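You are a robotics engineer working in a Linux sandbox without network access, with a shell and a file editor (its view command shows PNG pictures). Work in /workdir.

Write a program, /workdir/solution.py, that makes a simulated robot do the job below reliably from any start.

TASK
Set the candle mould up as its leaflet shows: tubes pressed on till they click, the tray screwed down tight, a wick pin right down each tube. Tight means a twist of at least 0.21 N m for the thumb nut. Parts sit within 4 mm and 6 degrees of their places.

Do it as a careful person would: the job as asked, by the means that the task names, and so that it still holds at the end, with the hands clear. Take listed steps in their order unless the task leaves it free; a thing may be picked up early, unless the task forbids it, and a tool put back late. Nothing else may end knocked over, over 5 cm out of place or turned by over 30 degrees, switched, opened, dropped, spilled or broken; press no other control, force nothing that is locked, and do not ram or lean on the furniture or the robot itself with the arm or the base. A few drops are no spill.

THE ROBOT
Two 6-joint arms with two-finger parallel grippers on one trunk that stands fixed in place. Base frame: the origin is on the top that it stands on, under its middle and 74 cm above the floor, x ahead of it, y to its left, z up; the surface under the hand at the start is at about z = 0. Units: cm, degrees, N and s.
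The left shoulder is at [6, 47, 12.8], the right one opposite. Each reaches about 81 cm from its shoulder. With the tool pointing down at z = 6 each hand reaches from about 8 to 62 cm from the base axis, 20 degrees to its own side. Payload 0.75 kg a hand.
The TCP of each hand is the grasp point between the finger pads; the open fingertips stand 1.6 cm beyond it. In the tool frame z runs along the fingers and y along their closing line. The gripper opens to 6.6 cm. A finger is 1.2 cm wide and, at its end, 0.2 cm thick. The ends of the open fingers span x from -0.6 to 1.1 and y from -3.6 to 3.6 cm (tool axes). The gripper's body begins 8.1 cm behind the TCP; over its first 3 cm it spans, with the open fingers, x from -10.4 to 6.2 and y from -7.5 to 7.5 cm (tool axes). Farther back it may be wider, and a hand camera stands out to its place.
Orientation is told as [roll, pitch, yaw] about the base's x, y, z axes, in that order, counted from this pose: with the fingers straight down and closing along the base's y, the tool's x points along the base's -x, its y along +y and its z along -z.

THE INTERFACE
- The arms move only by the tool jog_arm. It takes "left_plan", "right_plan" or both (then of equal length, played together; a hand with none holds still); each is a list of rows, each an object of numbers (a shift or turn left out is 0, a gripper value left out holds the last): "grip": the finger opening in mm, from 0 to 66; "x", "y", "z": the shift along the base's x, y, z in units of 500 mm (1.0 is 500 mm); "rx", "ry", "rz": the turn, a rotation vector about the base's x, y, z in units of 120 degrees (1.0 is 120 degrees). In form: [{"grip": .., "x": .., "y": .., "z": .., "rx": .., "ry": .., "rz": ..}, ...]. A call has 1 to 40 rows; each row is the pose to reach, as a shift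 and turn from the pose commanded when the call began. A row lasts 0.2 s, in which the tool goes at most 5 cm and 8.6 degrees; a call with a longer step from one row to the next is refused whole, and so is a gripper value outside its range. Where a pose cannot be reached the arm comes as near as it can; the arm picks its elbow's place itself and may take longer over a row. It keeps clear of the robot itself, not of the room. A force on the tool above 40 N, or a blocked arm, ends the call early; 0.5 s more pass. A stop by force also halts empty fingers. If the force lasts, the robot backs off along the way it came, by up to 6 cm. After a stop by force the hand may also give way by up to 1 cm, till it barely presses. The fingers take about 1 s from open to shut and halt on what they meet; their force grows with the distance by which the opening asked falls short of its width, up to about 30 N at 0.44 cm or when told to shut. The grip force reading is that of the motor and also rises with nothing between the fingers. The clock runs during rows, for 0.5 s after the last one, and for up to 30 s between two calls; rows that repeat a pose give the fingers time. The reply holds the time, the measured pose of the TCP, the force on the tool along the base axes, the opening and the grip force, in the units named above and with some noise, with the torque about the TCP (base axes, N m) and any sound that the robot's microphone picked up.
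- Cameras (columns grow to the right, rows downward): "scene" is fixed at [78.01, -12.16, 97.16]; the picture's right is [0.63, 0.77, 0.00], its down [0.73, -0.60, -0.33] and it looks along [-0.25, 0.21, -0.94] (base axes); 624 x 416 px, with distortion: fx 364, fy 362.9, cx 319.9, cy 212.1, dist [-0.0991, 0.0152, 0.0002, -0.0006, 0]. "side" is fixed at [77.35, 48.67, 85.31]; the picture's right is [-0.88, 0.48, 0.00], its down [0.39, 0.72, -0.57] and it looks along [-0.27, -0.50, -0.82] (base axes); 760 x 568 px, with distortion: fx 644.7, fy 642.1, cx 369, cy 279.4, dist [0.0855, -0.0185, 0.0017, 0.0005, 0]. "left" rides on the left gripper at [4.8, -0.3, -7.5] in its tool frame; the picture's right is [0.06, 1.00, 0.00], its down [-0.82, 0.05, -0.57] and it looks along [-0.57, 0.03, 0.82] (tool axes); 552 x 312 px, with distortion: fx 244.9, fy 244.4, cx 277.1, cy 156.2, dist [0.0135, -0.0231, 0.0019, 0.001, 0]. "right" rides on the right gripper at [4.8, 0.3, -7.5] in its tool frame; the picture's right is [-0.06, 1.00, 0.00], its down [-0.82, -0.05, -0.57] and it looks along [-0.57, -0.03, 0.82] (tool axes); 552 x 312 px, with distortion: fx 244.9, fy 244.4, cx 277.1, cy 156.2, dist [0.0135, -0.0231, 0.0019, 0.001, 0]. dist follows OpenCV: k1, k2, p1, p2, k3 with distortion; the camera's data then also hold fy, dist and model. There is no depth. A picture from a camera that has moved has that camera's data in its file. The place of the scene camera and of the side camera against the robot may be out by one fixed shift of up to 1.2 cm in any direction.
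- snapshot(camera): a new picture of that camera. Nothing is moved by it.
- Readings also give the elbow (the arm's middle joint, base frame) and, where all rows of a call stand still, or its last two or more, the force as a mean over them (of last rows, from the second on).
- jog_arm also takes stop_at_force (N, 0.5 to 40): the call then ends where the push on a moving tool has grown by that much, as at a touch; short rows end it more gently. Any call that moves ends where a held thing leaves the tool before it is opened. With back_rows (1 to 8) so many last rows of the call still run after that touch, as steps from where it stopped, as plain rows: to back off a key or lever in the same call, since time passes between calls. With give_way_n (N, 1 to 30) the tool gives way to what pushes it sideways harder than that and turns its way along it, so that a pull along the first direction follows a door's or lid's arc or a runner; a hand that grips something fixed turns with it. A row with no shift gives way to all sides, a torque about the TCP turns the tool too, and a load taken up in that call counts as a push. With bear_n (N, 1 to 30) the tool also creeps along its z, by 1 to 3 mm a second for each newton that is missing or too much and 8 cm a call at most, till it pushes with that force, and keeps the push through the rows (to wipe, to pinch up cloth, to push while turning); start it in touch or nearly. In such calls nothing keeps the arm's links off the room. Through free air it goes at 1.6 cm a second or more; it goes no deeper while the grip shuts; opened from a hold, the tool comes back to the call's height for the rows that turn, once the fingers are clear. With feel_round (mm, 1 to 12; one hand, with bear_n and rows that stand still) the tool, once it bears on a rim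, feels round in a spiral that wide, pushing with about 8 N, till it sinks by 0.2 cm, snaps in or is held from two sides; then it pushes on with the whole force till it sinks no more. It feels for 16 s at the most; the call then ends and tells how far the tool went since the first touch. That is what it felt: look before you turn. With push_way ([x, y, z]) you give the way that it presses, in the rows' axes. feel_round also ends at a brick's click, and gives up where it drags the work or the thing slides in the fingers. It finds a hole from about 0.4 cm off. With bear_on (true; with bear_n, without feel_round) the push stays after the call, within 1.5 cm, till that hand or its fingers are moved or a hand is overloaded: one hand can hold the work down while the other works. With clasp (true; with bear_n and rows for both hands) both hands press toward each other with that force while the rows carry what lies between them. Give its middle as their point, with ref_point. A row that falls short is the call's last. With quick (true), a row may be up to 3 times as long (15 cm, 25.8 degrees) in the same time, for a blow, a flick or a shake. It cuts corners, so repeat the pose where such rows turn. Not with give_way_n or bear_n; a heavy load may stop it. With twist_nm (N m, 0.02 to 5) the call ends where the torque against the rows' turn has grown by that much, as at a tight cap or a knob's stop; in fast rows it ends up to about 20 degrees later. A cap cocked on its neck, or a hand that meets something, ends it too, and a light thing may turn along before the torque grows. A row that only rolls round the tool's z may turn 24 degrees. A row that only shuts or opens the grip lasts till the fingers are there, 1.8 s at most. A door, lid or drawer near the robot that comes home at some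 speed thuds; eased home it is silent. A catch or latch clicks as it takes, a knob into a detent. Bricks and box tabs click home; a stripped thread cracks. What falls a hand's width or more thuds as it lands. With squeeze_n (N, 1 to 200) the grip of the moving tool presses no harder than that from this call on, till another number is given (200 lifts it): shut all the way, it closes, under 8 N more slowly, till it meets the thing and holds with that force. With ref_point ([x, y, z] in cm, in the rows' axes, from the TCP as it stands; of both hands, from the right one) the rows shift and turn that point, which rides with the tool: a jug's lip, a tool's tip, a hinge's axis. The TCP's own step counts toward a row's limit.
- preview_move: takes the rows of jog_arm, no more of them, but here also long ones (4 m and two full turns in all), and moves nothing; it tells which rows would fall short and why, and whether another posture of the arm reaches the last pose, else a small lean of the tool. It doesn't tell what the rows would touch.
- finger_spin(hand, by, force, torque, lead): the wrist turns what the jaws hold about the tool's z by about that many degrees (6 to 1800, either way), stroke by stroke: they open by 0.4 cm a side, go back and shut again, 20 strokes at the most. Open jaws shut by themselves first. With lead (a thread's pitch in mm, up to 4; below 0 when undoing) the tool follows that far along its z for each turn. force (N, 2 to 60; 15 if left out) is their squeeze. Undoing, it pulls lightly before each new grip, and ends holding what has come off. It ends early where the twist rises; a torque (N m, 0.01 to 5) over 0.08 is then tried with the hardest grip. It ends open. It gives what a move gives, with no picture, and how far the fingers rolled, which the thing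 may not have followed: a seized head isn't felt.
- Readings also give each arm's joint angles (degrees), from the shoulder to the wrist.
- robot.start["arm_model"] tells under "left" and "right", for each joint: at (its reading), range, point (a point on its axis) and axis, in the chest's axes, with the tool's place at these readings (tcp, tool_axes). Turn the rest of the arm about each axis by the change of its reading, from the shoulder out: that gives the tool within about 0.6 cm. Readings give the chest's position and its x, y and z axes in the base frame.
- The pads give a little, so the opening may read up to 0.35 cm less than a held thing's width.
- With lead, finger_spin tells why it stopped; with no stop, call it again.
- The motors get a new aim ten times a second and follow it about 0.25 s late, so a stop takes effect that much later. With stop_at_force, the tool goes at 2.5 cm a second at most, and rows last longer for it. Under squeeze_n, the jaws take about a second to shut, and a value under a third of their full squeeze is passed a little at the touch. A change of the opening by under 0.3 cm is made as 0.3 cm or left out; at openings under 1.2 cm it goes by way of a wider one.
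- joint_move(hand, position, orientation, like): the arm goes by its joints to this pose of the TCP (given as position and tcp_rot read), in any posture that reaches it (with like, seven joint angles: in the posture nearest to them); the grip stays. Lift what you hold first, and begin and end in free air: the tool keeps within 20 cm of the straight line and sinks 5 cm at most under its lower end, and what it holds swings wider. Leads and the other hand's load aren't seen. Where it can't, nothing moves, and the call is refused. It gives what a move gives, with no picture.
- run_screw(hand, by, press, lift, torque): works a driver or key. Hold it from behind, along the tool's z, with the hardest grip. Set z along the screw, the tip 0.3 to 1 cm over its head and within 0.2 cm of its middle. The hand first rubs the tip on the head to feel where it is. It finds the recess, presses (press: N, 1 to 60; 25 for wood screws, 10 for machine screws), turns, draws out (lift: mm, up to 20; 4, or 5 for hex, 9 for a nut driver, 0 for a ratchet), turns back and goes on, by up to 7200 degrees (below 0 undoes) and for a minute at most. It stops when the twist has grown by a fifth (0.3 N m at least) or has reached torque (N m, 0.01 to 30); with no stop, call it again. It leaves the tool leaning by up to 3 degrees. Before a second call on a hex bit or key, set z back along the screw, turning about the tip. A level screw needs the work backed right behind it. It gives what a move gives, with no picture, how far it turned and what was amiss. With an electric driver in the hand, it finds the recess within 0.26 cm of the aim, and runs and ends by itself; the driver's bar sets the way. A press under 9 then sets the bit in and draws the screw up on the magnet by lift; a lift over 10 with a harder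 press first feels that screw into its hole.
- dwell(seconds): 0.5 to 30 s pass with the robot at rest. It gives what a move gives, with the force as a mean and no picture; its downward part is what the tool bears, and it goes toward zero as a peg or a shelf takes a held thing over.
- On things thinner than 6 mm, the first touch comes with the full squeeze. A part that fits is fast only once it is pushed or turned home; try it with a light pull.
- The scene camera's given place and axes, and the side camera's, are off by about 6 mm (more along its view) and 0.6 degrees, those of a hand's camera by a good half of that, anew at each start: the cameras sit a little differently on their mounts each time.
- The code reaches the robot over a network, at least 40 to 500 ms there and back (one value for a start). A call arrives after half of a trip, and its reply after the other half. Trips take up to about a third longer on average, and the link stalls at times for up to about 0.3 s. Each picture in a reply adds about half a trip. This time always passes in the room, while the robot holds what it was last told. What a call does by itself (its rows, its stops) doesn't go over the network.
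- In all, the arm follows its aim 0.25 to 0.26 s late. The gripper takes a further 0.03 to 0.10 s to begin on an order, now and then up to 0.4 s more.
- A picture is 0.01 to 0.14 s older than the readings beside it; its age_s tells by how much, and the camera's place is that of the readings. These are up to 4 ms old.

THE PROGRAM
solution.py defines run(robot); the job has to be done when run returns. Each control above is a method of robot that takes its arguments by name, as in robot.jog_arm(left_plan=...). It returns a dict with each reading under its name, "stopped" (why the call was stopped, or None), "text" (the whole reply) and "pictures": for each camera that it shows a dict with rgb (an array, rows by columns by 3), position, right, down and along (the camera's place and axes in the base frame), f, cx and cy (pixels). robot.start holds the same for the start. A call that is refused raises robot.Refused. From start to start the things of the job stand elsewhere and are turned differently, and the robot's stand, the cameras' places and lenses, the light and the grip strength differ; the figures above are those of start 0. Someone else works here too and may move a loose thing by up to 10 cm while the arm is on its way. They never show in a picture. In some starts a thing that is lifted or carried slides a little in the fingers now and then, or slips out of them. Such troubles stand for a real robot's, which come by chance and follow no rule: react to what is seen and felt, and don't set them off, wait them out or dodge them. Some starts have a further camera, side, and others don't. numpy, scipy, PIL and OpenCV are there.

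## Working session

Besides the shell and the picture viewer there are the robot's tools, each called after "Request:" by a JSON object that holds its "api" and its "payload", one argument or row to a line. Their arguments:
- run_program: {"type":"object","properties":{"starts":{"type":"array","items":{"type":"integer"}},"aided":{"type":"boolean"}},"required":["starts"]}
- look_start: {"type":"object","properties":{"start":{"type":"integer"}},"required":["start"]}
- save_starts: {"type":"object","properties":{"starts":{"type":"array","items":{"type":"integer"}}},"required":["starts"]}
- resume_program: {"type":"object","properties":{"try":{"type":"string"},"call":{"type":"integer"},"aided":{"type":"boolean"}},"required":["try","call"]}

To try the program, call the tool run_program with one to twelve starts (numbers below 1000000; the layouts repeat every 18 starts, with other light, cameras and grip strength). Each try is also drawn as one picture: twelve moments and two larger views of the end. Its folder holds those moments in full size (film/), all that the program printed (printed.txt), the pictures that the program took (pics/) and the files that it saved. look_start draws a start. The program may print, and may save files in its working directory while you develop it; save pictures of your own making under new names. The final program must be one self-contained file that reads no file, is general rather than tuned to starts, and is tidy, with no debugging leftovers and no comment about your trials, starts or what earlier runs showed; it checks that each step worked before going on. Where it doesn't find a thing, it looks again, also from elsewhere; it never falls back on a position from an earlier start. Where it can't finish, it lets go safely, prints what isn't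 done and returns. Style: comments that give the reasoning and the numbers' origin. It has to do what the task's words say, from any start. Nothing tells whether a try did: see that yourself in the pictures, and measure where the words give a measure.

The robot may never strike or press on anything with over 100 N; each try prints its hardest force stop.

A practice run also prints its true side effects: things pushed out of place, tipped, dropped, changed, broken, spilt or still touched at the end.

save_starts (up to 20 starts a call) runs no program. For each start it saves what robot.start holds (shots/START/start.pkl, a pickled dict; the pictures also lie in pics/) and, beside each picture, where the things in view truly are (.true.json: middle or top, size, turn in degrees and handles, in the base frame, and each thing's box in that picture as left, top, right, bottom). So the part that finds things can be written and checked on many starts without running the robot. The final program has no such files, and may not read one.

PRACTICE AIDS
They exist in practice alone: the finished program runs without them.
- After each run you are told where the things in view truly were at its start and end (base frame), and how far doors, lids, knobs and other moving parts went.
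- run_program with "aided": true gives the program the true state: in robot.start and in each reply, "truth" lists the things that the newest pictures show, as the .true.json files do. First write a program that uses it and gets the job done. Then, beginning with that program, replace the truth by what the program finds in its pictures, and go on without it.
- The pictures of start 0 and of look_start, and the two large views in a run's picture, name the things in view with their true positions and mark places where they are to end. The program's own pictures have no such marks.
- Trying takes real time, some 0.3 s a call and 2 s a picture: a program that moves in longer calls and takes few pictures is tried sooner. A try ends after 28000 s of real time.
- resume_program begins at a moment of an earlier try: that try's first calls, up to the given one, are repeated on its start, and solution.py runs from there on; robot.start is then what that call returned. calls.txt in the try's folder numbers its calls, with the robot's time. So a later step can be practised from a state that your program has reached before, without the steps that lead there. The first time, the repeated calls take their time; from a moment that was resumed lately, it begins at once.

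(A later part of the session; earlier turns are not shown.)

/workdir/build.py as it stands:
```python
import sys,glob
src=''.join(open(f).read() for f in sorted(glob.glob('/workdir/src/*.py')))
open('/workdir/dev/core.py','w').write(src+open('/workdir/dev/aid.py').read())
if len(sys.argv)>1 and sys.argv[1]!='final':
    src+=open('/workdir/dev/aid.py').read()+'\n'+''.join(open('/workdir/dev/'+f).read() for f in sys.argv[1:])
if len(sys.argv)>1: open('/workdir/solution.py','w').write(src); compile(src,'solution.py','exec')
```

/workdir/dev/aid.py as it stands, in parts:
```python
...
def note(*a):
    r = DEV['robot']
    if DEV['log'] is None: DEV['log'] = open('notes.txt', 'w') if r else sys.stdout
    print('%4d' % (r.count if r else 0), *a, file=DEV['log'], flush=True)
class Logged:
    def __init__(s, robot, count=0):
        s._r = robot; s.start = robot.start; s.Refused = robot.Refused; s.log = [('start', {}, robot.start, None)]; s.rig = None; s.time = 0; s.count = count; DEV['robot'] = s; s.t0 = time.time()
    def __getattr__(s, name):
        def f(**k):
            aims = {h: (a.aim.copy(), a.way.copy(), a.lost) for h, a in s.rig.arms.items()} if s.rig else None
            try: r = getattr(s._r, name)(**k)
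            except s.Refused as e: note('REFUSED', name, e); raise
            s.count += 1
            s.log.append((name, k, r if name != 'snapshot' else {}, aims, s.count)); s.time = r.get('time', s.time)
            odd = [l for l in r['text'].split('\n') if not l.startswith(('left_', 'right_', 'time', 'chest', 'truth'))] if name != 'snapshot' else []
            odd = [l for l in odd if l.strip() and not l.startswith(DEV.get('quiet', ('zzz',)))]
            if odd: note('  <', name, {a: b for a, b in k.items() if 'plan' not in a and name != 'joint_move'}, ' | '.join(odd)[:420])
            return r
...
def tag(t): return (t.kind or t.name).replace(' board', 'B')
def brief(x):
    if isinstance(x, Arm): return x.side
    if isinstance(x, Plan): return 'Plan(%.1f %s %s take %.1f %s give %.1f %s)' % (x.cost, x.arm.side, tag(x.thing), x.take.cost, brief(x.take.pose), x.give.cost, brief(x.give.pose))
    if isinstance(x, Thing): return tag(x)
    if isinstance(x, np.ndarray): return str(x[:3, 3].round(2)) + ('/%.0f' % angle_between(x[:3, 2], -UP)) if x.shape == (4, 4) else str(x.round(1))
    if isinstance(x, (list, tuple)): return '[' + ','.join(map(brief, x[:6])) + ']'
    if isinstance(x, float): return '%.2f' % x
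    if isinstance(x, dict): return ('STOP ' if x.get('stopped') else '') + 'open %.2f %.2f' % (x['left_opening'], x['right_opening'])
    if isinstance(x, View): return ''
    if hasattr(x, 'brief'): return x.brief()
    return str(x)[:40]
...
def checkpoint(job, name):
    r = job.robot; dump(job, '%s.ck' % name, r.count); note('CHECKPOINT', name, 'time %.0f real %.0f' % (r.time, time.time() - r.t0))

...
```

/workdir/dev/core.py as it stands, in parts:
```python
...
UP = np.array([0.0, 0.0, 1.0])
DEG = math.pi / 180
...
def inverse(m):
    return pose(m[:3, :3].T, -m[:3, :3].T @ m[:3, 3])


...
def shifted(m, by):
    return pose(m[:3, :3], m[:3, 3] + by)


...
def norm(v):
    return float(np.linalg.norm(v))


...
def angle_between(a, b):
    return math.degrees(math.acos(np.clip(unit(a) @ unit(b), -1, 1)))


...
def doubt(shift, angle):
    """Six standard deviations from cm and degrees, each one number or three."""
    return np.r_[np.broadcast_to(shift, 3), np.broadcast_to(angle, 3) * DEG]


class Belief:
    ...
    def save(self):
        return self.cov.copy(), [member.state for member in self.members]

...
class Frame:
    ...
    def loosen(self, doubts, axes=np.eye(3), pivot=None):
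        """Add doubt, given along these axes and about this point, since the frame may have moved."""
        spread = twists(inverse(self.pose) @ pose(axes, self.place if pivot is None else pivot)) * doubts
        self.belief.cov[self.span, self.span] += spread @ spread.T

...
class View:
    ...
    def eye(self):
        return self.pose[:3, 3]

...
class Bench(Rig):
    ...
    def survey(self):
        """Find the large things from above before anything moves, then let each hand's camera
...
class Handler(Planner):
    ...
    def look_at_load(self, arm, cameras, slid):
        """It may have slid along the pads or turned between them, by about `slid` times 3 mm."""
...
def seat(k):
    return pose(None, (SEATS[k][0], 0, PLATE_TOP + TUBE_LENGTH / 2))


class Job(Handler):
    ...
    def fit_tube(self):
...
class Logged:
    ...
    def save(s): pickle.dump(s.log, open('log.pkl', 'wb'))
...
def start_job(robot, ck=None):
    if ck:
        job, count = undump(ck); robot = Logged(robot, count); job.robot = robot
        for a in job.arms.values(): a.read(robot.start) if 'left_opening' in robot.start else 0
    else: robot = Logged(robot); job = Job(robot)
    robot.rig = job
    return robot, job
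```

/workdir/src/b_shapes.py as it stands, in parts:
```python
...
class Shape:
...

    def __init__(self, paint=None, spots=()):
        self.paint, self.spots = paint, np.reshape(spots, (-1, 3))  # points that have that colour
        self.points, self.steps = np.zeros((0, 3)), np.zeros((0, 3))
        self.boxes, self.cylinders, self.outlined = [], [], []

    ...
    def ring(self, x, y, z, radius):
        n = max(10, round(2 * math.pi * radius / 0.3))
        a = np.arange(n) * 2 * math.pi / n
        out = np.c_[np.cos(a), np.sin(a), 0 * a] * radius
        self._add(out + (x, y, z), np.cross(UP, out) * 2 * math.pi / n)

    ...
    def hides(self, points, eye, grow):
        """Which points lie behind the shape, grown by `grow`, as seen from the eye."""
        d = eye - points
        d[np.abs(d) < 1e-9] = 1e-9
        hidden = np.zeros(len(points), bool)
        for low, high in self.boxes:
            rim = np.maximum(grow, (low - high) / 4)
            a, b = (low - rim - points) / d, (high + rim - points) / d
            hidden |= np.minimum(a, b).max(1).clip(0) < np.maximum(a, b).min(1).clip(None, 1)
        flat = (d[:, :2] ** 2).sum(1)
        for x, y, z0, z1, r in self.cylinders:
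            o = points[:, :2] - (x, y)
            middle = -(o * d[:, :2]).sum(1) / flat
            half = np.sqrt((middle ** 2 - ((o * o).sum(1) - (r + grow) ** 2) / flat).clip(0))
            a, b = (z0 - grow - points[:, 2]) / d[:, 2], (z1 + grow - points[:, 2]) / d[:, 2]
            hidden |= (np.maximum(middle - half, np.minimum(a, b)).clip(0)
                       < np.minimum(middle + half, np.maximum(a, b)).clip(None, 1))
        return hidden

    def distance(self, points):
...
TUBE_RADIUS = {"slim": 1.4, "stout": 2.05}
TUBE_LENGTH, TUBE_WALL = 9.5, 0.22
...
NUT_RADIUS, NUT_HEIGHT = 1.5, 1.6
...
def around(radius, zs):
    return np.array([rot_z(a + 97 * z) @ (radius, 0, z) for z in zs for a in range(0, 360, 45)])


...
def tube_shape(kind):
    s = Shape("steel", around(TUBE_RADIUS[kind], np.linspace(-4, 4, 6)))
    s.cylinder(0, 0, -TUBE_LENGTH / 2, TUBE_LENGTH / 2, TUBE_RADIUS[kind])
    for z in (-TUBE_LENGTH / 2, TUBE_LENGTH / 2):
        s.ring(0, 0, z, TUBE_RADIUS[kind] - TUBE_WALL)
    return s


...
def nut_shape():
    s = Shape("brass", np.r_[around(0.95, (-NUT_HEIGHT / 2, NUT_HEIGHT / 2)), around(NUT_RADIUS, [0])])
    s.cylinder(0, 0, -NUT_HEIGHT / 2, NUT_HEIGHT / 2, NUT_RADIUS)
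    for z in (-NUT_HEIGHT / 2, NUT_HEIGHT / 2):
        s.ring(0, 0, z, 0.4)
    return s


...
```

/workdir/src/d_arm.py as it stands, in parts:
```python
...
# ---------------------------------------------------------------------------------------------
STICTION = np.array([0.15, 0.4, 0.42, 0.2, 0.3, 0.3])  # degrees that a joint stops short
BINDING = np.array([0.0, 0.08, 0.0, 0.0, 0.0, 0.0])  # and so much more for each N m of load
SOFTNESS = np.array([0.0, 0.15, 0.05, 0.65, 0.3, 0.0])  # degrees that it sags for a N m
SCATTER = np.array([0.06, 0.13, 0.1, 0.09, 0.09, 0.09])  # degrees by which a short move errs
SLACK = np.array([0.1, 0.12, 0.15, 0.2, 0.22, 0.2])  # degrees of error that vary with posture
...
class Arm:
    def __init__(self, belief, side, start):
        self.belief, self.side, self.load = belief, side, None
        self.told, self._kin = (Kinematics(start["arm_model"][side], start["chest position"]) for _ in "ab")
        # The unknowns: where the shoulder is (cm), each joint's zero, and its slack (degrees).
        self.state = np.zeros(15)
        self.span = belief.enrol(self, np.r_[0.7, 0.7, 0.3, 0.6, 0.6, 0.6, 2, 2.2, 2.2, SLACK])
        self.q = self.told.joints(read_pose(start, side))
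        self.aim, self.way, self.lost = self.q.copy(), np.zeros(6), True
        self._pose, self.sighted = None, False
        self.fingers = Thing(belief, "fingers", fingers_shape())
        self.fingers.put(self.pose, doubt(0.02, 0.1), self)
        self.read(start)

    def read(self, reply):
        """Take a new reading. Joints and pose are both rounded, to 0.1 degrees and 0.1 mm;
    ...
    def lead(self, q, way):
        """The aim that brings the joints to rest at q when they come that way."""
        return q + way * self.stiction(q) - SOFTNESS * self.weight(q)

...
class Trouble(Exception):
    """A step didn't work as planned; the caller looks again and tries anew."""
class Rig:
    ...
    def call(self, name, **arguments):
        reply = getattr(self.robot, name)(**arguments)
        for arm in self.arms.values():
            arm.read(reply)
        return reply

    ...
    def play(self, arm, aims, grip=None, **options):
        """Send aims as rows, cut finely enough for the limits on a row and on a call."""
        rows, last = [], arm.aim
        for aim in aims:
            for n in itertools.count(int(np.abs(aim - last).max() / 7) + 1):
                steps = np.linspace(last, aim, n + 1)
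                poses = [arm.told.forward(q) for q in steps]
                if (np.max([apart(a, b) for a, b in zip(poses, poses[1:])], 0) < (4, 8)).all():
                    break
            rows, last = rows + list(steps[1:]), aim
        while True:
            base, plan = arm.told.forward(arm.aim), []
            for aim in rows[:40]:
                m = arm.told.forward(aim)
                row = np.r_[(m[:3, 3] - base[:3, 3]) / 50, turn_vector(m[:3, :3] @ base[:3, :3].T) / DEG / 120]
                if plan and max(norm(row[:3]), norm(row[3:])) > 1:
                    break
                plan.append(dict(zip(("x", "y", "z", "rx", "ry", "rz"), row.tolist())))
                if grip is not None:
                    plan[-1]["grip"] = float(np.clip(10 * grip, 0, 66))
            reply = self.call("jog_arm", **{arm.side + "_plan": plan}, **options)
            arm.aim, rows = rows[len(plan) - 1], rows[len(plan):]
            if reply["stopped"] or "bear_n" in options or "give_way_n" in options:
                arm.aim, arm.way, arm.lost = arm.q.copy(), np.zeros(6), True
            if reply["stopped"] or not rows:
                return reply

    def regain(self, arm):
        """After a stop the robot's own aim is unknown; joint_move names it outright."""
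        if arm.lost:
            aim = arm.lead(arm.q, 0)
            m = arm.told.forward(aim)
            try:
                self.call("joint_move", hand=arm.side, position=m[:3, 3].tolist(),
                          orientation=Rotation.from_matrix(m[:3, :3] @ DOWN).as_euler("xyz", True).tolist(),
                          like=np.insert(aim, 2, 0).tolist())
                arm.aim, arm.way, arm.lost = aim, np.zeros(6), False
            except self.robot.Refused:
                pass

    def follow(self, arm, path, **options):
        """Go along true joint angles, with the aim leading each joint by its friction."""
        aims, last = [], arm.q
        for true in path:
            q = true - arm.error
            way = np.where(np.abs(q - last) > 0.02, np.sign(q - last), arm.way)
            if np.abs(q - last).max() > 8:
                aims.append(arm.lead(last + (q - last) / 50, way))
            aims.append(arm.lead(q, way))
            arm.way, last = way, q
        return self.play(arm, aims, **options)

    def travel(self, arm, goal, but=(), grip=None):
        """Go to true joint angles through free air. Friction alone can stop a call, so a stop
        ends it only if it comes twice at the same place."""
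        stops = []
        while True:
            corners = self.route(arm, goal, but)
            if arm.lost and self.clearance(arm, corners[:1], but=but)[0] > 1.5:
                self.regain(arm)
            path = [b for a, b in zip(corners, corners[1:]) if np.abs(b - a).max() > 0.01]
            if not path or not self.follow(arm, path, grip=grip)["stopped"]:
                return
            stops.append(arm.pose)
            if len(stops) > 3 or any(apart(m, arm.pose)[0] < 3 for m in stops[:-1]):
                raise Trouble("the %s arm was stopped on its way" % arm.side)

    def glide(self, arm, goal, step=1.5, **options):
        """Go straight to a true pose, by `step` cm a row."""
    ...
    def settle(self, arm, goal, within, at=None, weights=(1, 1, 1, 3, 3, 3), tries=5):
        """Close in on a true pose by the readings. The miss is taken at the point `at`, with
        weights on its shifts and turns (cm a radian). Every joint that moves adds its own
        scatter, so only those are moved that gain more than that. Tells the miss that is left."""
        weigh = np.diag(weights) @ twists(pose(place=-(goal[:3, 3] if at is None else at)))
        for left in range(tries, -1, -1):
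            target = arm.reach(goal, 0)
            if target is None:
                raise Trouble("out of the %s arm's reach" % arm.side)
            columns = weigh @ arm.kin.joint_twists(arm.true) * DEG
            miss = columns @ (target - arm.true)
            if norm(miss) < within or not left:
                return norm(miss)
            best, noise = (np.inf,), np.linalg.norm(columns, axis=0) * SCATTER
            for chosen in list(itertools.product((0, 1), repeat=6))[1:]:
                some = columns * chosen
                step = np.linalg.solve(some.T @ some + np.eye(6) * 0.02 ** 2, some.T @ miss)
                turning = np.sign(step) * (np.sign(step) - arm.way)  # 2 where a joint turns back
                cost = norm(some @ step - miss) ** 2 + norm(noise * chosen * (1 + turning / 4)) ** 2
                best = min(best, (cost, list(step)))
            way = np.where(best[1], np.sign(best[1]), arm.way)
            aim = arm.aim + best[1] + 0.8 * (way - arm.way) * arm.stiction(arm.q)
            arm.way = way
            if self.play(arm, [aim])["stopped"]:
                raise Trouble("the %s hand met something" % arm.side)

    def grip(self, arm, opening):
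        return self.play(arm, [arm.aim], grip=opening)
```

View /workdir/view/a.png

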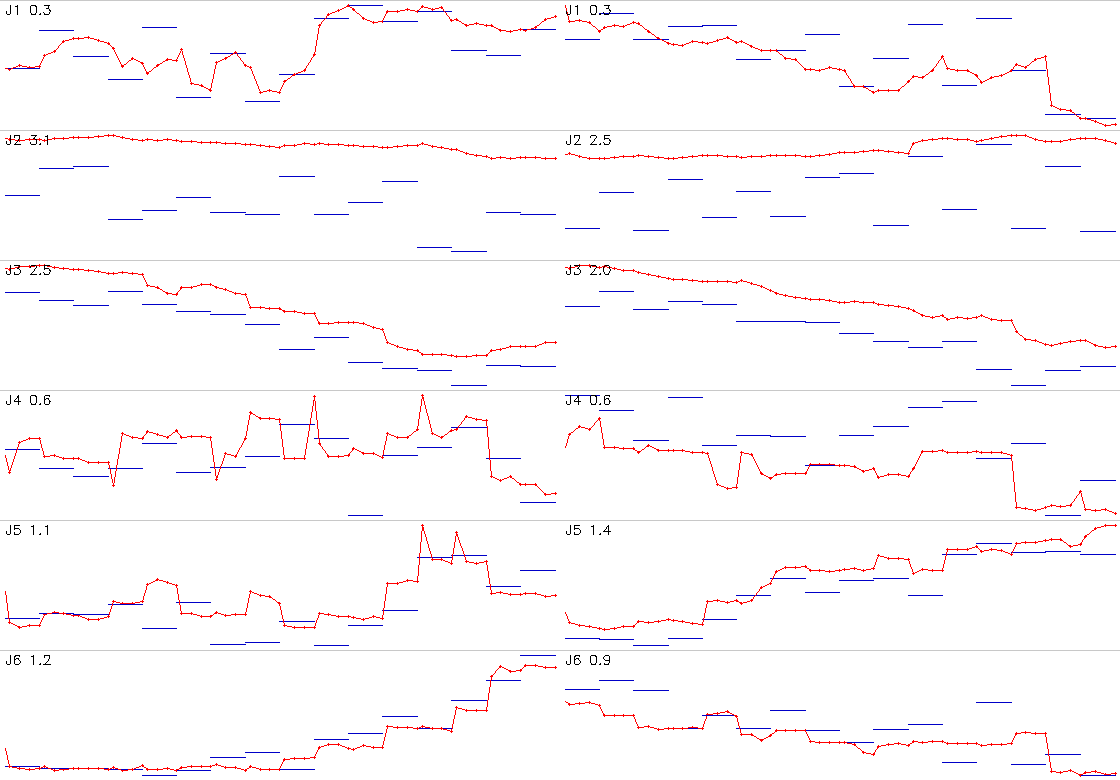

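```bash
cd /workdir; python3 - <<'E'
p='src/d_arm.py'; s=open(p).read()
s=s.replace('''STICTION = np.array([0.15, 0.4, 0.42, 0.2, 0.3, 0.3])''','''STICTION = np.array([0.13, 0.5, 0.42, 0.2, 0.25, 0.25])''')
s=s.replace('''BINDING = np.array([0.0, 0.08, 0.0, 0.0, 0.0, 0.0])''','''BINDING = np.array([0.0, 0.07, 0.0, 0.0, 0.0, 0.0])''')
s=s.replace('''SOFTNESS = np.array([0.0, 0.15, 0.05, 0.65, 0.3, 0.0])''','''SOFTNESS = np.array([0.0, 0.135, 0.115, 0.5, 0.3, 0.0])''')
s=s.replace('''SCATTER = np.array([0.06, 0.13, 0.1, 0.09, 0.09, 0.09])''','''SCATTER = np.array([0.04, 0.2, 0.1, 0.09, 0.09, 0.09])''')
s=s.replace("self.aim, self.way, self.lost = self.q.copy(), np.zeros(6), True","self.aim, self.lost = self.q.copy(), True")
s=s.replace("arm.aim, arm.way, arm.lost = arm.q.copy(), np.zeros(6), True","arm.aim, arm.lost = arm.q.copy(), True")
s=s.replace("arm.aim, arm.way, arm.lost = aim, np.zeros(6), False","arm.aim, arm.lost = aim, False")
a=s.index("    def follow(self"); b=s.index("    def travel(self")
s=s[:a]+'''    def follow(self, arm, path, **options):
        """Go along true joint angles, with the aim leading each joint by its friction. At the
        end the lead is taken back, or the joints would creep on by a millimetre a second."""
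        aims, last, way = [], arm.q, np.zeros(6)
        for true in path:
            q = true - arm.error
            way = np.where(np.abs(q - last) > 0.02, np.sign(q - last), way)
            if np.abs(q - last).max() > 8:
                aims.append(arm.lead(last + (q - last) / 50, way))
            aims.append(arm.lead(q, way))
            last = q
        return self.play(arm, aims + [aims[-1]] * 2 + [arm.lead(last, 0)], **options)

'''+s[b:]
a=s.index("            best, noise = (np.inf,)"); b=s.index("    def grip(self")
s=s[:a]+'''            best, noise = (np.inf,), np.linalg.norm(columns, axis=0) * SCATTER
            for chosen in list(itertools.product((0, 1), repeat=6))[1:]:
                some = columns * chosen
                step = np.linalg.solve(some.T @ some + np.eye(6) * 0.02 ** 2, some.T @ miss)
                best = min(best, (norm(some @ step - miss) ** 2 + norm(noise * chosen) ** 2, list(step)))
            way, q = np.sign(best[1]), arm.q + best[1]
            aim = arm.lead(q, way) + way * arm.short[(way > 0) * 1, range(6)]
            if self.play(arm, [aim] * 3 + [arm.lead(q, 0)])["stopped"]:
                raise Trouble("the %s hand met something" % arm.side)
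            arm.short[(way > 0) * 1, range(6)] += 0.4 * (way * (q - arm.q)).clip(-0.4, 0.4)

'''+s[b:]
s=s.replace("        self._pose, self.sighted = None, False\n","        self.short = np.zeros((2, 6))  # how much more lead each joint has needed lately, either way\n        self._pose, self.sighted = None, False\n")
open(p,'w').write(s)
E
cat > dev/q3.py <<'E'
def run(robot):
    robot, job = start_job(robot, '/workdir/runs/011_start0/hover.ck'); a = job.arms['right']
    for x in job.arms.values(): x.short = np.zeros((2, 6))
    rng = np.random.default_rng(1)
    try:
        job.glide(a, shifted(a.pose, 4 * UP))
        for posture in (0, 1):
            if posture: job.travel(a, np.array([20., 5, 85, 30, 50, -60]))
            for k in range(6):
                goal = shifted(a.pose, rng.normal(0, .2, 3) - (0, 0, k % 2)); out = []
                if k % 2: job.glide(a, goal, step=.8)
                for i in range(7):
                    out.append(job.settle(a, goal, .0, None, (1, 1, .2, 2, 2, .3), tries=min(i, 1)))
                job.call('dwell', seconds=3); out.append(job.settle(a, goal, .0, None, (1, 1, .2, 2, 2, .3), tries=0))
                print(np.array(out), a.short.ravel())
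    except Exception: traceback.print_exc()
    finally: robot.save()
E
python3 build.py q3.py
```

```text
(no output)
```

Request:
{"api": "resume_program", "payload": {
  "try": "011_start0",
  "call": 80
}}

```text
start 0: the program ran to its end; ended at 275 s after 93 calls; force stops 0; side effects: taper tube1 is still touched; picture: runs/015_start0/film.png
truly, at the start (base frame, cm): candle mould foot middle [41.3, 5.1, 6.6], turned 88.0 degrees; pouring tray middle [55.4, 4.7, 0.8], turned 81.0 degrees; wick pin middle [41.2, 27.4, 6.9], turned 76.0 degrees; wick pin middle [42.3, 31.7, 6.9], turned 76.0 degrees; wick pin middle [43.3, 35.9, 6.9], turned 76.0 degrees; wick pin middle [44.4, 40.2, 6.9], turned 76.0 degrees; slim mould tube middle [52.3, -23.0, 2.3], turned 12.0 degrees; stout mould tube middle [54.3, -16.7, 5.7], turned 99.0 degrees; stout mould tube middle [48.0, -30.6, 3.0], turned 87.0 degrees; slim mould tube middle [42.7, -12.9, 1.4], turned 99.0 degrees; thumb nut middle [46.9, 23.8, 1.7], turned -101.0 degrees; thumb nut middle [48.9, 36.8, 1.7], turned -84.0 degrees; candle mould leaflet middle [19.3, 10.2, 13.3], turned 90.0 degrees; tube board middle [50.5, -21.9, 1.3], turned 99.0 degrees; wick pin board middle [47.2, 32.6, 2.7], turned 76.0 degrees
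truly, at the end (base frame, cm): candle mould foot middle [41.3, 5.1, 6.6], turned 88.0 degrees; pouring tray middle [55.4, 4.7, 0.8], turned 81.0 degrees; wick pin middle [41.2, 27.4, 6.9], turned 76.0 degrees; wick pin middle [42.3, 31.7, 6.9], turned 76.0 degrees; wick pin middle [43.3, 35.9, 6.9], turned 76.0 degrees; wick pin middle [44.4, 40.2, 6.9], turned 76.0 degrees; slim mould tube middle [52.3, -23.0, 2.3], turned 13.0 degrees; stout mould tube middle [53.7, -20.5, 23.9], turned -25.0 degrees; stout mould tube middle [48.0, -30.6, 3.0], turned 87.0 degrees; slim mould tube middle [42.7, -12.9, 1.4], turned 99.0 degrees; thumb nut middle [46.9, 23.8, 1.7], turned -101.0 degrees; thumb nut middle [48.9, 36.8, 1.7], turned -84.0 degrees; wick pin board middle [47.2, 32.6, 2.7], turned 76.0 degrees; tube board middle [50.5, -21.9, 1.3], turned 99.0 degrees; candle mould leaflet middle [19.3, 10.2, 13.3], turned 90.0 degrees
[0.18 0.06 0.14 0.04 0.04 0.03 0.04 0.05] [ 0.    0.   -0.01  0.07 -0.08  0.04  0.    0.    0.   -0.12  0.08  0.  ]
[0.14 0.13 0.04 0.02 0.03 0.03 0.03 0.03] [ 0.    0.   -0.13  0.03 -0.08  0.04  0.    0.    0.   -0.06  0.17 -0.01]
[0.16 0.08 0.05 0.04 0.08 0.13 0.05 0.04] [ 0.    0.    0.01  0.04 -0.14 -0.01  0.    0.    0.   -0.03  0.24 -0.01]
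[0.05 0.05 0.04 0.05 0.09 0.05 0.08 0.09] [ 0.    0.   -0.04  0.04  0.1  -0.01  0.    0.    0.   -0.05  0.17 -0.07]
[0.15 0.06 0.06 0.06 0.04 0.04 0.04 0.05] [ 0.    0.   -0.04  0.03  0.1  -0.04  0.    0.    0.03 -0.04  0.07 -0.01]
[0.16 0.12 0.08 0.12 0.13 0.05 0.15 0.13] [ 0.    0.    0.01 -0.05 -0.06 -0.02  0.    0.    0.03 -0.12  0.11 -0.01]
[0.16 0.09 0.1  0.11 0.1  0.09 0.02 0.03] [ 0.    0.    0.16 -0.15 -0.06  0.    0.    0.    0.03  0.3   0.09 -0.06]
[0.11 0.08 0.08 0.06 0.15 0.06 0.09 0.08] [ 0.    0.    0.02 -0.3  -0.06  0.    0.    0.   -0.06  0.3   0.21 -0.16]
[0.66 0.18 0.09 0.13 0.05 0.04 0.04 0.03] [ 0.06  0.16  0.14 -0.18 -0.06  0.02  0.    0.   -0.14  0.3   0.23  0.04]
[0.05 0.03 0.05 0.07 0.04 0.04 0.04 0.02] [ 0.06  0.16  0.16 -0.14 -0.13  0.05  0.    0.   -0.12  0.33  0.14  0.19]
[0.48 0.06 0.08 0.03 0.05 0.06 0.05 0.04] [ 0.06  0.16  0.16 -0.32 -0.12  0.05  0.    0.   -0.11  0.33  0.21  0.21]
[0.1  0.04 0.13 0.13 0.12 0.05 0.06 0.06] [ 0.06  0.16  0.14 -0.05  0.02  0.05  0.    0.   -0.11  0.2   0.13  0.53]
```

```bash
cd /workdir; python3 - <<'E'
p='src/b_shapes.py'; s=open(p).read()
s=s.replace('''    def __init__(self, paint=None, spots=()):
        self.paint, self.spots = paint, np.reshape(spots, (-1, 3))  # points that have that colour
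''','''    def __init__(self, paint=None, spots=(), bore=0.0):
        self.paint, self.spots = paint, np.reshape(spots, (-1, 3))  # points that have that colour
        self.bore = bore  # the radius of the hole through its cylinder
''')
old=s[s.index("            half = np.sqrt((middle ** 2"):s.index("        return hidden\n")]
new='''            half, free = (np.sqrt((middle ** 2 - ((o * o).sum(1) - radius ** 2) / flat).clip(0))
                          for radius in (r + grow, max(0, self.bore - grow) * (self.bore > 0)))
            a, b = (z0 - grow - points[:, 2]) / d[:, 2], (z1 + grow - points[:, 2]) / d[:, 2]
            enters = np.maximum(middle - half, np.minimum(a, b)).clip(0)
            leaves = np.minimum(middle + half, np.maximum(a, b)).clip(None, 1)
            hidden |= (enters < leaves) & ((enters < middle - free) | (leaves > middle + free))
'''
s=s.replace(old,new)
s=s.replace('''    s = Shape("steel", around(TUBE_RADIUS[kind], np.linspace(-4, 4, 6)))''','''    s = Shape("steel", around(TUBE_RADIUS[kind], np.linspace(-4, 4, 6)), TUBE_RADIUS[kind] - TUBE_WALL)''')
s=s.replace('''        s.ring(0, 0, z, TUBE_RADIUS[kind] - TUBE_WALL)''','''        s.ring(0, 0, z, s.bore)''')
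s=s.replace('''around(NUT_RADIUS, [0])])
''','''around(NUT_RADIUS, [0])], 0.4)
''').replace("        s.ring(0, 0, z, 0.4)\n","        s.ring(0, 0, z, s.bore)\n")
open(p,'w').write(s)
p='dev/aid.py'; s=open(p).read()
s=s.replace("(a.aim.copy(), a.way.copy(), a.lost)","(a.aim.copy(), a.lost)")
s=s.replace("return str(x[:3, 3].round(2)) + ('/%.0f' % angle_between(x[:3, 2], -UP)) if x.shape == (4, 4) else str(x.round(1))","return str(x[:3, 3].round(2)) + ('/%.0f' % angle_between(x[:3, 2], -UP)) if x.shape == (4, 4) else str(x.round(1)) if x.ndim == 1 else '..'")
open(p,'w').write(s)
E
cat > dev/q2.py <<'E'
def rel(job, thing, target):
    m = inverse(target) @ inverse(job.foot.pose) @ thing.pose
    note('REL', tag(thing), m[:3, 3], 'tilt', m[:2, 2] * np.sign(m[2, 2]) / DEG)
def run(robot):
    robot, job = start_job(robot)
    try:
        job.survey(); checkpoint(job, 'survey')
        job.tmp = job.fit_tube(); checkpoint(job, 'hover')
        arm, tube, k, cameras, give = job.tmp
        rel(job, tube, seat(k))
        job.glide(arm, shifted(arm.pose, -.7 * UP), step=.4); job.look_at_load(arm, cameras, .3); rel(job, tube, seat(k))
        r = job.play(arm, [arm.aim] * 3, bear_n=28, feel_round=3, push_way=[0, 0, -1]); print(r['text'], r.keys())
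        job.foot.loosen(doubt((.1, .1, 0), (0, 0, .3))); job.look_at_load(arm, cameras, 1); rel(job, tube, seat(k))
    except Exception: traceback.print_exc()
    finally: robot.save()
E
python3 build.py q2.py
```

```text
(no output)
```

Request:
{"api": "run_program", "payload": {
  "starts": [0,1,5]
}}

```text
start 0: the program ran to its end; ended at 132 s after 59 calls; force stops 0; side effects: taper tube1 is still touched; picture: runs/016_start0/film.png
truly, at the start (base frame, cm): candle mould foot middle [41.3, 5.1, 6.6], turned 88.0 degrees; pouring tray middle [55.4, 4.7, 0.8], turned 81.0 degrees; wick pin middle [41.2, 27.4, 6.9], turned 76.0 degrees; wick pin middle [42.3, 31.7, 6.9], turned 76.0 degrees; wick pin middle [43.3, 35.9, 6.9], turned 76.0 degrees; wick pin middle [44.4, 40.2, 6.9], turned 76.0 degrees; slim mould tube middle [52.3, -23.0, 2.3], turned 12.0 degrees; stout mould tube middle [54.3, -16.7, 5.7], turned 99.0 degrees; stout mould tube middle [48.0, -30.6, 3.0], turned 87.0 degrees; slim mould tube middle [42.7, -12.9, 1.4], turned 99.0 degrees; thumb nut middle [46.9, 23.8, 1.7], turned -101.0 degrees; thumb nut middle [48.9, 36.8, 1.7], turned -84.0 degrees; candle mould leaflet middle [19.3, 10.2, 13.3], turned 90.0 degrees; tube board middle [50.5, -21.9, 1.3], turned 99.0 degrees; wick pin board middle [47.2, 32.6, 2.7], turned 76.0 degrees
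truly, at the end (base frame, cm): candle mould foot middle [41.3, 5.1, 6.6], turned 88.0 degrees; pouring tray middle [55.4, 4.7, 0.8], turned 81.0 degrees; wick pin middle [41.2, 27.4, 6.9], turned 76.0 degrees; wick pin middle [42.3, 31.7, 6.9], turned 76.0 degrees; wick pin middle [43.3, 35.9, 6.9], turned 76.0 degrees; wick pin middle [44.4, 40.2, 6.9], turned 76.0 degrees; slim mould tube middle [52.3, -23.0, 2.3], turned 13.0 degrees; stout mould tube middle [41.4, 2.5, 6.5], turned 133.0 degrees; stout mould tube middle [48.0, -30.6, 3.0], turned 87.0 degrees; slim mould tube middle [42.7, -12.9, 1.4], turned 99.0 degrees; thumb nut middle [46.9, 23.8, 1.7], turned -101.0 degrees; thumb nut middle [48.9, 36.8, 1.7], turned -84.0 degrees; wick pin board middle [47.2, 32.6, 2.7], turned 76.0 degrees; candle mould leaflet middle [19.3, 10.2, 13.3], turned 90.0 degrees; tube board middle [50.5, -21.9, 1.3], turned 99.0 degrees
time: 131.3
left_position: [45.09, 15.21, 14.59]
left_tcp_rot: [-39.3, -23.8, -56.0]
left_contact_force: [1.0, -0.2, -1.0]
left_mean force: [1.16, -0.36, -0.3]
left_ft_torque: [0.02, 0.02, -0.01]
left_opening: 6.61
left_gripper_force: 0.0
left_joint angles: [23.0, 31.6, 0.0, 71.0, 44.6, 85.8, -48.5]
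left_elbow: [25.11, 38.9, 35.2]
right_position: [40.78, 2.94, 9.23]
right_tcp_rot: [-1.1, 28.9, -151.9]
right_contact_force: [-1.0, -1.9, 11.8]
right_mean force: [1.61, 1.71, 11.92]
right_ft_torque: [-0.1, -0.25, 0.02]
right_opening: 3.92
right_gripper_force: 27.6
right_joint angles: [59.6, 37.3, 0.0, 64.9, -17.2, 53.3, -141.5]
right_elbow: [17.6, -27.2, 33.1]
right joints allow a turn about the tool's z of: [310.0, -30.0]
the right tool went since the first touch: [0.05, 0.03, -0.39]
chest position: [-0.0, -0.0, 12.79]
chest axes: [[1.0, 0.0, 0.0002], [0.0, 1.0, 0.0], [-0.0002, 0.0, 1.0]] dict_keys(['stopped', 'text', 'time', 'left_position', 'left_tcp_rot', 'left_contact_force', 'left_mean force', 'left_ft_torque', 'left_opening', 'left_gripper_force', 'left_joint angles', 'left_elbow', 'right_position', 'right_tcp_rot', 'right_contact_force', 'right_mean force', 'right_ft_torque', 'right_opening', 'right_gripper_force', 'right_joint angles', 'right_elbow', "right joints allow a turn about the tool's z of", 'the right tool went since the first touch', 'chest position', 'chest axes', 'pictures'])

start 1: the program ran to its end; ended at 133 s after 59 calls; force stops 0; side effects: taper tube2 is still touched; picture: runs/016_start1/film.png
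truly, at the start (base frame, cm): candle mould foot middle [44.1, 5.7, 6.6], turned 87.0 degrees; pouring tray middle [61.6, 6.2, 0.8], turned 90.0 degrees; wick pin middle [46.2, 27.0, 6.9], turned 86.0 degrees; wick pin middle [46.5, 31.4, 6.9], turned 86.0 degrees; wick pin middle [46.8, 35.8, 6.9], turned 86.0 degrees; wick pin middle [47.1, 40.2, 6.9], turned 86.0 degrees; slim mould tube middle [56.5, -25.0, 2.3], turned 62.0 degrees; stout mould tube middle [69.6, -21.2, 2.1], turned 167.0 degrees; stout mould tube middle [48.8, -31.4, 2.9], turned -46.0 degrees; slim mould tube middle [48.9, -12.0, 1.4], turned 74.0 degrees; thumb nut middle [50.7, 26.4, 1.7], turned 50.0 degrees; thumb nut middle [60.4, 37.5, 1.2], turned -39.0 degrees; candle mould leaflet middle [22.6, 10.7, 13.3], turned 98.0 degrees; tube board middle [51.1, -23.9, 1.3], turned 82.0 degrees; wick pin board middle [51.2, 33.2, 2.7], turned 86.0 degrees
truly, at the end (base frame, cm): candle mould foot middle [44.1, 5.7, 6.6], turned 87.0 degrees; pouring tray middle [61.6, 6.2, 0.8], turned 90.0 degrees; wick pin middle [46.2, 27.0, 6.9], turned 86.0 degrees; wick pin middle [46.5, 31.4, 6.9], turned 86.0 degrees; wick pin middle [46.8, 35.8, 6.9], turned 86.0 degrees; wick pin middle [47.1, 40.2, 6.9], turned 86.0 degrees; slim mould tube middle [56.5, -25.0, 2.3], turned 62.0 degrees; stout mould tube middle [69.6, -21.2, 2.1], turned 167.0 degrees; stout mould tube middle [44.3, 8.7, 6.5], turned -122.0 degrees; slim mould tube middle [48.9, -12.0, 1.4], turned 74.0 degrees; thumb nut middle [50.7, 26.4, 1.7], turned 50.0 degrees; thumb nut middle [60.4, 37.5, 1.2], turned -39.0 degrees; candle mould leaflet middle [22.6, 10.7, 13.3], turned 98.0 degrees; wick pin board middle [51.2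, 33.2, 2.7], turned 86.0 degrees; tube board middle [51.1, -23.9, 1.3], turned 82.0 degrees
time: 132.7
left_position: [36.13, 22.25, 9.38]
left_tcp_rot: [-45.7, -21.1, -23.7]
left_contact_force: [0.1, -0.2, -0.9]
left_mean force: [0.83, -0.4, -1.02]
left_ft_torque: [0.02, -0.02, -0.02]
left_opening: 6.59
left_gripper_force: 0.1
left_joint angles: [17.1, 7.5, 0.0, 122.7, 62.2, 56.7, -55.4]
left_elbow: [15.4, 44.09, 41.8]
right_position: [45.02, 7.74, 10.11]
right_tcp_rot: [8.1, -50.4, 62.5]
right_contact_force: [0.5, 2.0, 11.5]
right_mean force: [3.68, 3.89, 10.66]
right_ft_torque: [0.2, -0.36, -0.24]
right_opening: 3.92
right_gripper_force: 32.1
right_joint angles: [49.2, 40.8, 0.0, 66.4, 38.4, 30.1, -43.4]
right_elbow: [21.8, -28.7, 31.61]
right joints allow a turn about the tool's z of: [210.0, -130.0]
the right tool went since the first touch: [0.01, 0.13, -0.33]
chest position: [-0.01, -0.01, 12.8]
chest axes: [[1.0, 0.0, 0.0001], [0.0, 1.0, 0.0], [-0.0001, 0.0, 1.0]] dict_keys(['stopped', 'text', 'time', 'left_position', 'left_tcp_rot', 'left_contact_force', 'left_mean force', 'left_ft_torque', 'left_opening', 'left_gripper_force', 'left_joint angles', 'left_elbow', 'right_position', 'right_tcp_rot', 'right_contact_force', 'right_mean force', 'right_ft_torque', 'right_opening', 'right_gripper_force', 'right_joint angles', 'right_elbow', "right joints allow a turn about the tool's z of", 'the right tool went since the first touch', 'chest position', 'chest axes', 'pictures'])

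start 5: the program ran to its end; ended at 72 s after 26 calls; force stops 0; side effects: none; picture: runs/016_start5/film.png
truly, at the start (base frame, cm): candle mould foot middle [49.2, 1.4, 6.6], turned 112.0 degrees; pouring tray middle [63.1, 1.8, 0.8], turned 94.0 degrees; wick pin middle [49.9, 23.4, 6.9], turned 91.0 degrees; wick pin middle [49.8, 27.8, 6.9], turned 91.0 degrees; wick pin middle [49.7, 32.2, 6.9], turned 91.0 degrees; wick pin middle [49.7, 36.6, 6.9], turned 91.0 degrees; slim mould tube middle [59.4, -49.6, 1.4], turned 71.0 degrees; stout mould tube middle [62.1, -22.7, 5.7], turned 85.0 degrees; stout mould tube middle [54.2, -27.9, 3.0], turned -120.0 degrees; slim mould tube middle [51.0, -20.4, 2.3], turned -40.0 degrees; thumb nut middle [56.7, 33.4, 1.7], turned -16.0 degrees; thumb nut middle [63.0, 35.9, 1.3], turned 34.0 degrees; candle mould leaflet middle [28.4, -1.9, 13.3], turned 88.0 degrees; wick pin board middle [54.3, 30.0, 2.7], turned 91.0 degrees; tube board middle [57.3, -26.8, 1.3], turned 85.0 degrees
truly, at the end (base frame, cm): candle mould foot middle [49.2, 1.4, 6.6], turned 112.0 degrees; pouring tray middle [63.1, 1.8, 0.8], turned 94.0 degrees; wick pin middle [49.9, 23.4, 6.9], turned 91.0 degrees; wick pin middle [49.8, 27.8, 6.9], turned 91.0 degrees; wick pin middle [49.7, 32.2, 6.9], turned 91.0 degrees; wick pin middle [49.7, 36.6, 6.9], turned 91.0 degrees; slim mould tube middle [59.4, -49.6, 1.4], turned 71.0 degrees; stout mould tube middle [62.1, -22.7, 5.7], turned 85.0 degrees; stout mould tube middle [54.2, -27.9, 3.0], turned -120.0 degrees; slim mould tube middle [51.0, -20.4, 2.3], turned -40.0 degrees; thumb nut middle [56.7, 33.4, 1.7], turned -16.0 degrees; thumb nut middle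 [63.0, 35.9, 1.3], turned 34.0 degrees; tube board middle [57.3, -26.8, 1.3], turned 85.0 degrees; candle mould leaflet middle [28.4, -1.9, 13.3], turned 88.0 degrees
Traceback (most recent call last):
  File "solution.py", line 1856, in run
    job.tmp = job.fit_tube(); checkpoint(job, 'hover')
              ~~~~~~~~~~~~^^
  File "solution.py", line 1717, in fit_tube
    if self.take(plan, 6):
       ~~~~~~~~~^^^^^^^^^
  File "solution.py", line 1795, in g
    t = time.time(); r = f(self, *a, **k)
                         ~^^^^^^^^^^^^^^^
  File "solution.py", line 1588, in take
    if self.inspect(arm, thing) is not thing or (np.array(apart(was, thing.pose)) > (0.8, 8)).any():
       ~~~~~~~~~~~~^^^^^^^^^^^^
  File "solution.py", line 1795, in g
    t = time.time(); r = f(self, *a, **k)
                         ~^^^^^^^^^^^^^^^
  File "solution.py", line 1579, in inspect
    raise Trouble("the %s isn't where it seemed to be" % thing.name)
core.Trouble: the tube isn't where it seemed to be
```

```bash
cd /workdir; for s in 0 1; do tail -22 runs/016_start$s/notes.txt | cut -c1-200; tail -4 runs/016_start$s/calls.txt; done; tail -12 runs/016_start5/notes.txt | cut -c1-250; cat dev/show.py
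```

```text
  41   travel right [  59.2   37.7   55.9  -13.1   65.6 -146.4] -> None (2.4s)
  41 > watch right .. [[40.72  1.98  8.93]/24,[38.2   0.57 15.3 ]/24]
  42   travel left [ 23.5  32.3  70.3  43.5  84.8 -48.8] -> None (3.7s)
  43   look left foot 0.86 tray 0.73 tubeB 0.78 stout 0.69
  44   look right foot 0.85 tray 0.80 tubeB 0.95 pinB 0.89 stout 0.90
  44 > line_up right [left,right] [-2.83  0.    6.15]/180 1.60 [0,0,-4.75] 0.10 4
  45   look left foot 0.75 tray 0.70 tubeB 0.78 stout 0.67
  46   look right foot 0.87 tray 0.82 tubeB 0.95 pinB 0.94 stout 0.90
  46   settle right [40.67  1.95 10.56]/25 0.10 [41.1  2.2  3. ] [1,1,0.30,4,4,0.30] -> 0.70 (0.0s)
  51   settle right [40.67  1.95 10.56]/25 0.07 [41.1  2.2  3. ] [1,1,0.30,4,4,0.30] -> 0.04 (4.8s)
  52   look left foot 0.76 tray 0.75 tubeB 0.75 stout 0.66
  53   look right foot 0.89 tray 0.85 tubeB 0.94 stout 0.91
  53   settle right [40.67  1.94 10.55]/24 0.10 [41.1  2.2  3. ] [1,1,0.30,4,4,0.30] -> 0.02 (0.0s)
  53 CHECKPOINT hover time 110 real 109
  53 REL stout [ 0.01 -0.01  1.61] tilt [ 0.28 -0.09]
  55   look left foot 0.77 tray 0.75 tubeB 0.77 stout 0.64
  56   look right foot 0.91 tray 0.86 tubeB 1.00 stout 0.84
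  56 REL stout [ 0.04 -0.05  0.7 ] tilt [ 0.62 -0.15]
  57   < jog_arm {'bear_n': 28, 'feel_round': 3, 'push_way': [0, 0, -1]} the right tool went since the first touch: [0.05, 0.03, -0.39]
  58   look left foot 0.84 tray 0.84 tubeB 0.77 stout 0.58
  59   look right foot 0.92 tray 0.84 stout 0.88
  59 REL stout [ 0.23 -0.23  0.45] tilt [ 1.83 -2.82]
56 113.1 s snapshot
57 131.3 s jog_arm
58 131.4 s snapshot
59 131.7 s snapshot
  39   look right foot 0.90 tray 0.79 pinB 0.78 stout 0.81
  39 > line_up right [left,right] [2.83 0.   6.15]/180 1.60 [0,0,4.75] 0.10 4
  40   look left foot 0.81 tray 0.91 tubeB 0.80 pinB 0.64 stout 0.66
  41   look right foot 0.95 tray 0.82 pinB 0.76 stout 0.82
  41   settle right [44.38  8.14 10.8 ]/45 0.10 [44.6  8.5  3. ] [1,1,0.30,4,4,0.30] -> 0.41 (0.0s)
  47   settle right [44.38  8.14 10.8 ]/45 0.07 [44.6  8.5  3. ] [1,1,0.30,4,4,0.30] -> 0.12 (6.2s)
  48   look left foot 0.80 tray 0.92 tubeB 0.80 pinB 0.64 stout 0.73
  49   look right foot 0.81 tray 0.84 pinB 0.78 stout 0.75
  49   settle right [44.39  8.13 10.8 ]/45 0.10 [44.6  8.5  3. ] [1,1,0.30,4,4,0.30] -> 0.13 (0.0s)
  51   settle right [44.39  8.13 10.8 ]/45 0.07 [44.6  8.5  3. ] [1,1,0.30,4,4,0.30] -> 0.04 (2.6s)
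  52   look left foot 0.79 tray 0.91 tubeB 0.80 pinB 0.64 stout 0.70
  53   look right foot 0.76 tray 0.84 pinB 0.80 stout 0.76
  53   settle right [44.4   8.14 10.8 ]/45 0.10 [44.6  8.5  3. ] [1,1,0.30,4,4,0.30] -> 0.04 (0.0s)
  53 CHECKPOINT hover time 111 real 115
  53 REL stout [ 0.02 -0.03  1.63] tilt [ 0.39 -0.27]
  55   look left foot 0.84 tray 0.93 tubeB 0.84 pinB 0.55 stout 0.70
  56   look right foot 0.77 tray 0.88 pinB 0.82 stout 0.76
  56 REL stout [0.02 0.02 0.59] tilt [ 0.55 -0.3 ]
  57   < jog_arm {'bear_n': 28, 'feel_round': 3, 'push_way': [0, 0, -1]} the right tool went since the first touch: [0.01, 0.13, -0.33]
  58   look left foot 0.81 tray 0.88 tubeB 0.78 pinB 0.45 stout 0.77
  59   look right foot 0.85 tray 0.87 pinB 0.70 stout 0.78
  59 REL stout [0.29 0.01 0.3 ] tilt [ 2.15 -1.14]
56 114.1 s snapshot
57 132.7 s jog_arm
58 132.8 s snapshot
59 133.2 s snapshot
  20   travel right [-10. -25.  90.   0.  80.   0.] -> None (3.2s)
  20 CHECKPOINT survey time 57 real 60
  20 > hunt [slim,stout,slim,stout,slim,stout] [ 56.1 -26.4  -0. ] <function Job.fit_tube.<locals>.loose at
  21   look scene foot 0.86 tray 0.86 tubeB 0.68 pinB 0.87
  22   look side foot 0.86 tray 0.86 tubeB 0.66 pinB 0.85
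  23   travel right [ 12.7  25.5  56.9  29.7  78.5 118.1] -> None (2.6s)
  24   look right foot 0.90 tray 0.88 tubeB 0.67
  24   find [slim,stout,slim,stout,slim,stout] [ 38.  74. -44.  -8.] -> ['[ 49.89 -20.14   2.32]/89', '[ 53.08 -27.61   2.97]/92', None, '[ 61.03 -22.36   5.75]/180', None, None] ['stout 0.57', 'stout 0.48', 'slim 0.46', 'slim 0.45', 'slim 0.45'] (5.
  24   choose_tube -> [Plan(2.1 right stout take 1.1 [ 60.65 -22.74   8.49]/35 give 0.7 [48.99 -1.4   8.89]/35),1] (2.1s)
  24 > take Plan(2.1 right stout take 1.1 [ 60.65 -22.74   8.49]/35 give 0.7 [48.99 -1.4   8.89]/35) 6
  25   travel right [ 17.5  22.7  82.   21.9  45.4 141.2] -> None (4.0s)
  26   look right foot 0.93 tray 0.97 tubeB 0.89
import cv2,numpy as np,sys,glob
def sheet(ims,cols,out,scale=1,labels=None):
    ims=[cv2.resize(i,None,fx=scale,fy=scale,interpolation=cv2.INTER_CUBIC if scale>=1 else cv2.INTER_AREA) for i in ims]
    h=max(i.shape[0] for i in ims);w=max(i.shape[1] for i in ims)
    rows=(len(ims)+cols-1)//cols
    S=np.zeros((rows*h,cols*w,3),np.uint8)
    for k,i in enumerate(ims):
        y,x=k//cols*h,k%cols*w
        S[y:y+i.shape[0],x:x+i.shape[1]]=i
        if labels: cv2.putText(S,str(labels[k]),(x+4,y+16),0,0.5,(0,255,0),1)
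    cv2.imwrite(out,S)
if __name__=='__main__':
    cols=int(sys.argv[1]);scale=float(sys.argv[2]);fs=sys.argv[3:]
    sheet([cv2.imread(f) for f in fs],cols,'/workdir/view/a.png',scale,[f.split('/')[-1][:-4] for f in fs])
```

```bash
cd /workdir; python3 dev/show.py 1 0.9 runs/016_start5/o/0026_right.jpg; cat > dev/q3.py <<'E'
def rel(job, thing, target):
    m = inverse(target) @ inverse(job.foot.pose) @ thing.pose
    print('REL', tag(thing), m[:3, 3], 'tilt', m[:2, 2] * np.sign(m[2, 2]) / DEG)
def short(r, side): print({k: v for k, v in r.items() if not k.startswith(('chest', 'text', 'left' if side == 'right' else 'right', 'pictures', side + '_elbow', side + ' joints'))})
def run(robot):
    robot, job = start_job(robot, '/workdir/runs/016_start%d/hover.ck' % 1)
    try:
        arm, tube, k, cameras, give = job.tmp
        job.glide(arm, shifted(arm.pose, -.7 * UP), step=.4); job.look_at_load(arm, cameras, .3); rel(job, tube, seat(k))
        for i in range(2):
            r = job.play(arm, [arm.aim] * 12, bear_n=28, push_way=[0, 0, -1]); short(r, arm.side)
            job.foot.loosen(doubt((.1, .1, 0), (0, 0, .3))); job.look_at_load(arm, cameras, 1); rel(job, tube, seat(k))
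    except Exception: traceback.print_exc()
    finally: robot.save()
E
python3 build.py q3.py
```

```text
(no output)
```

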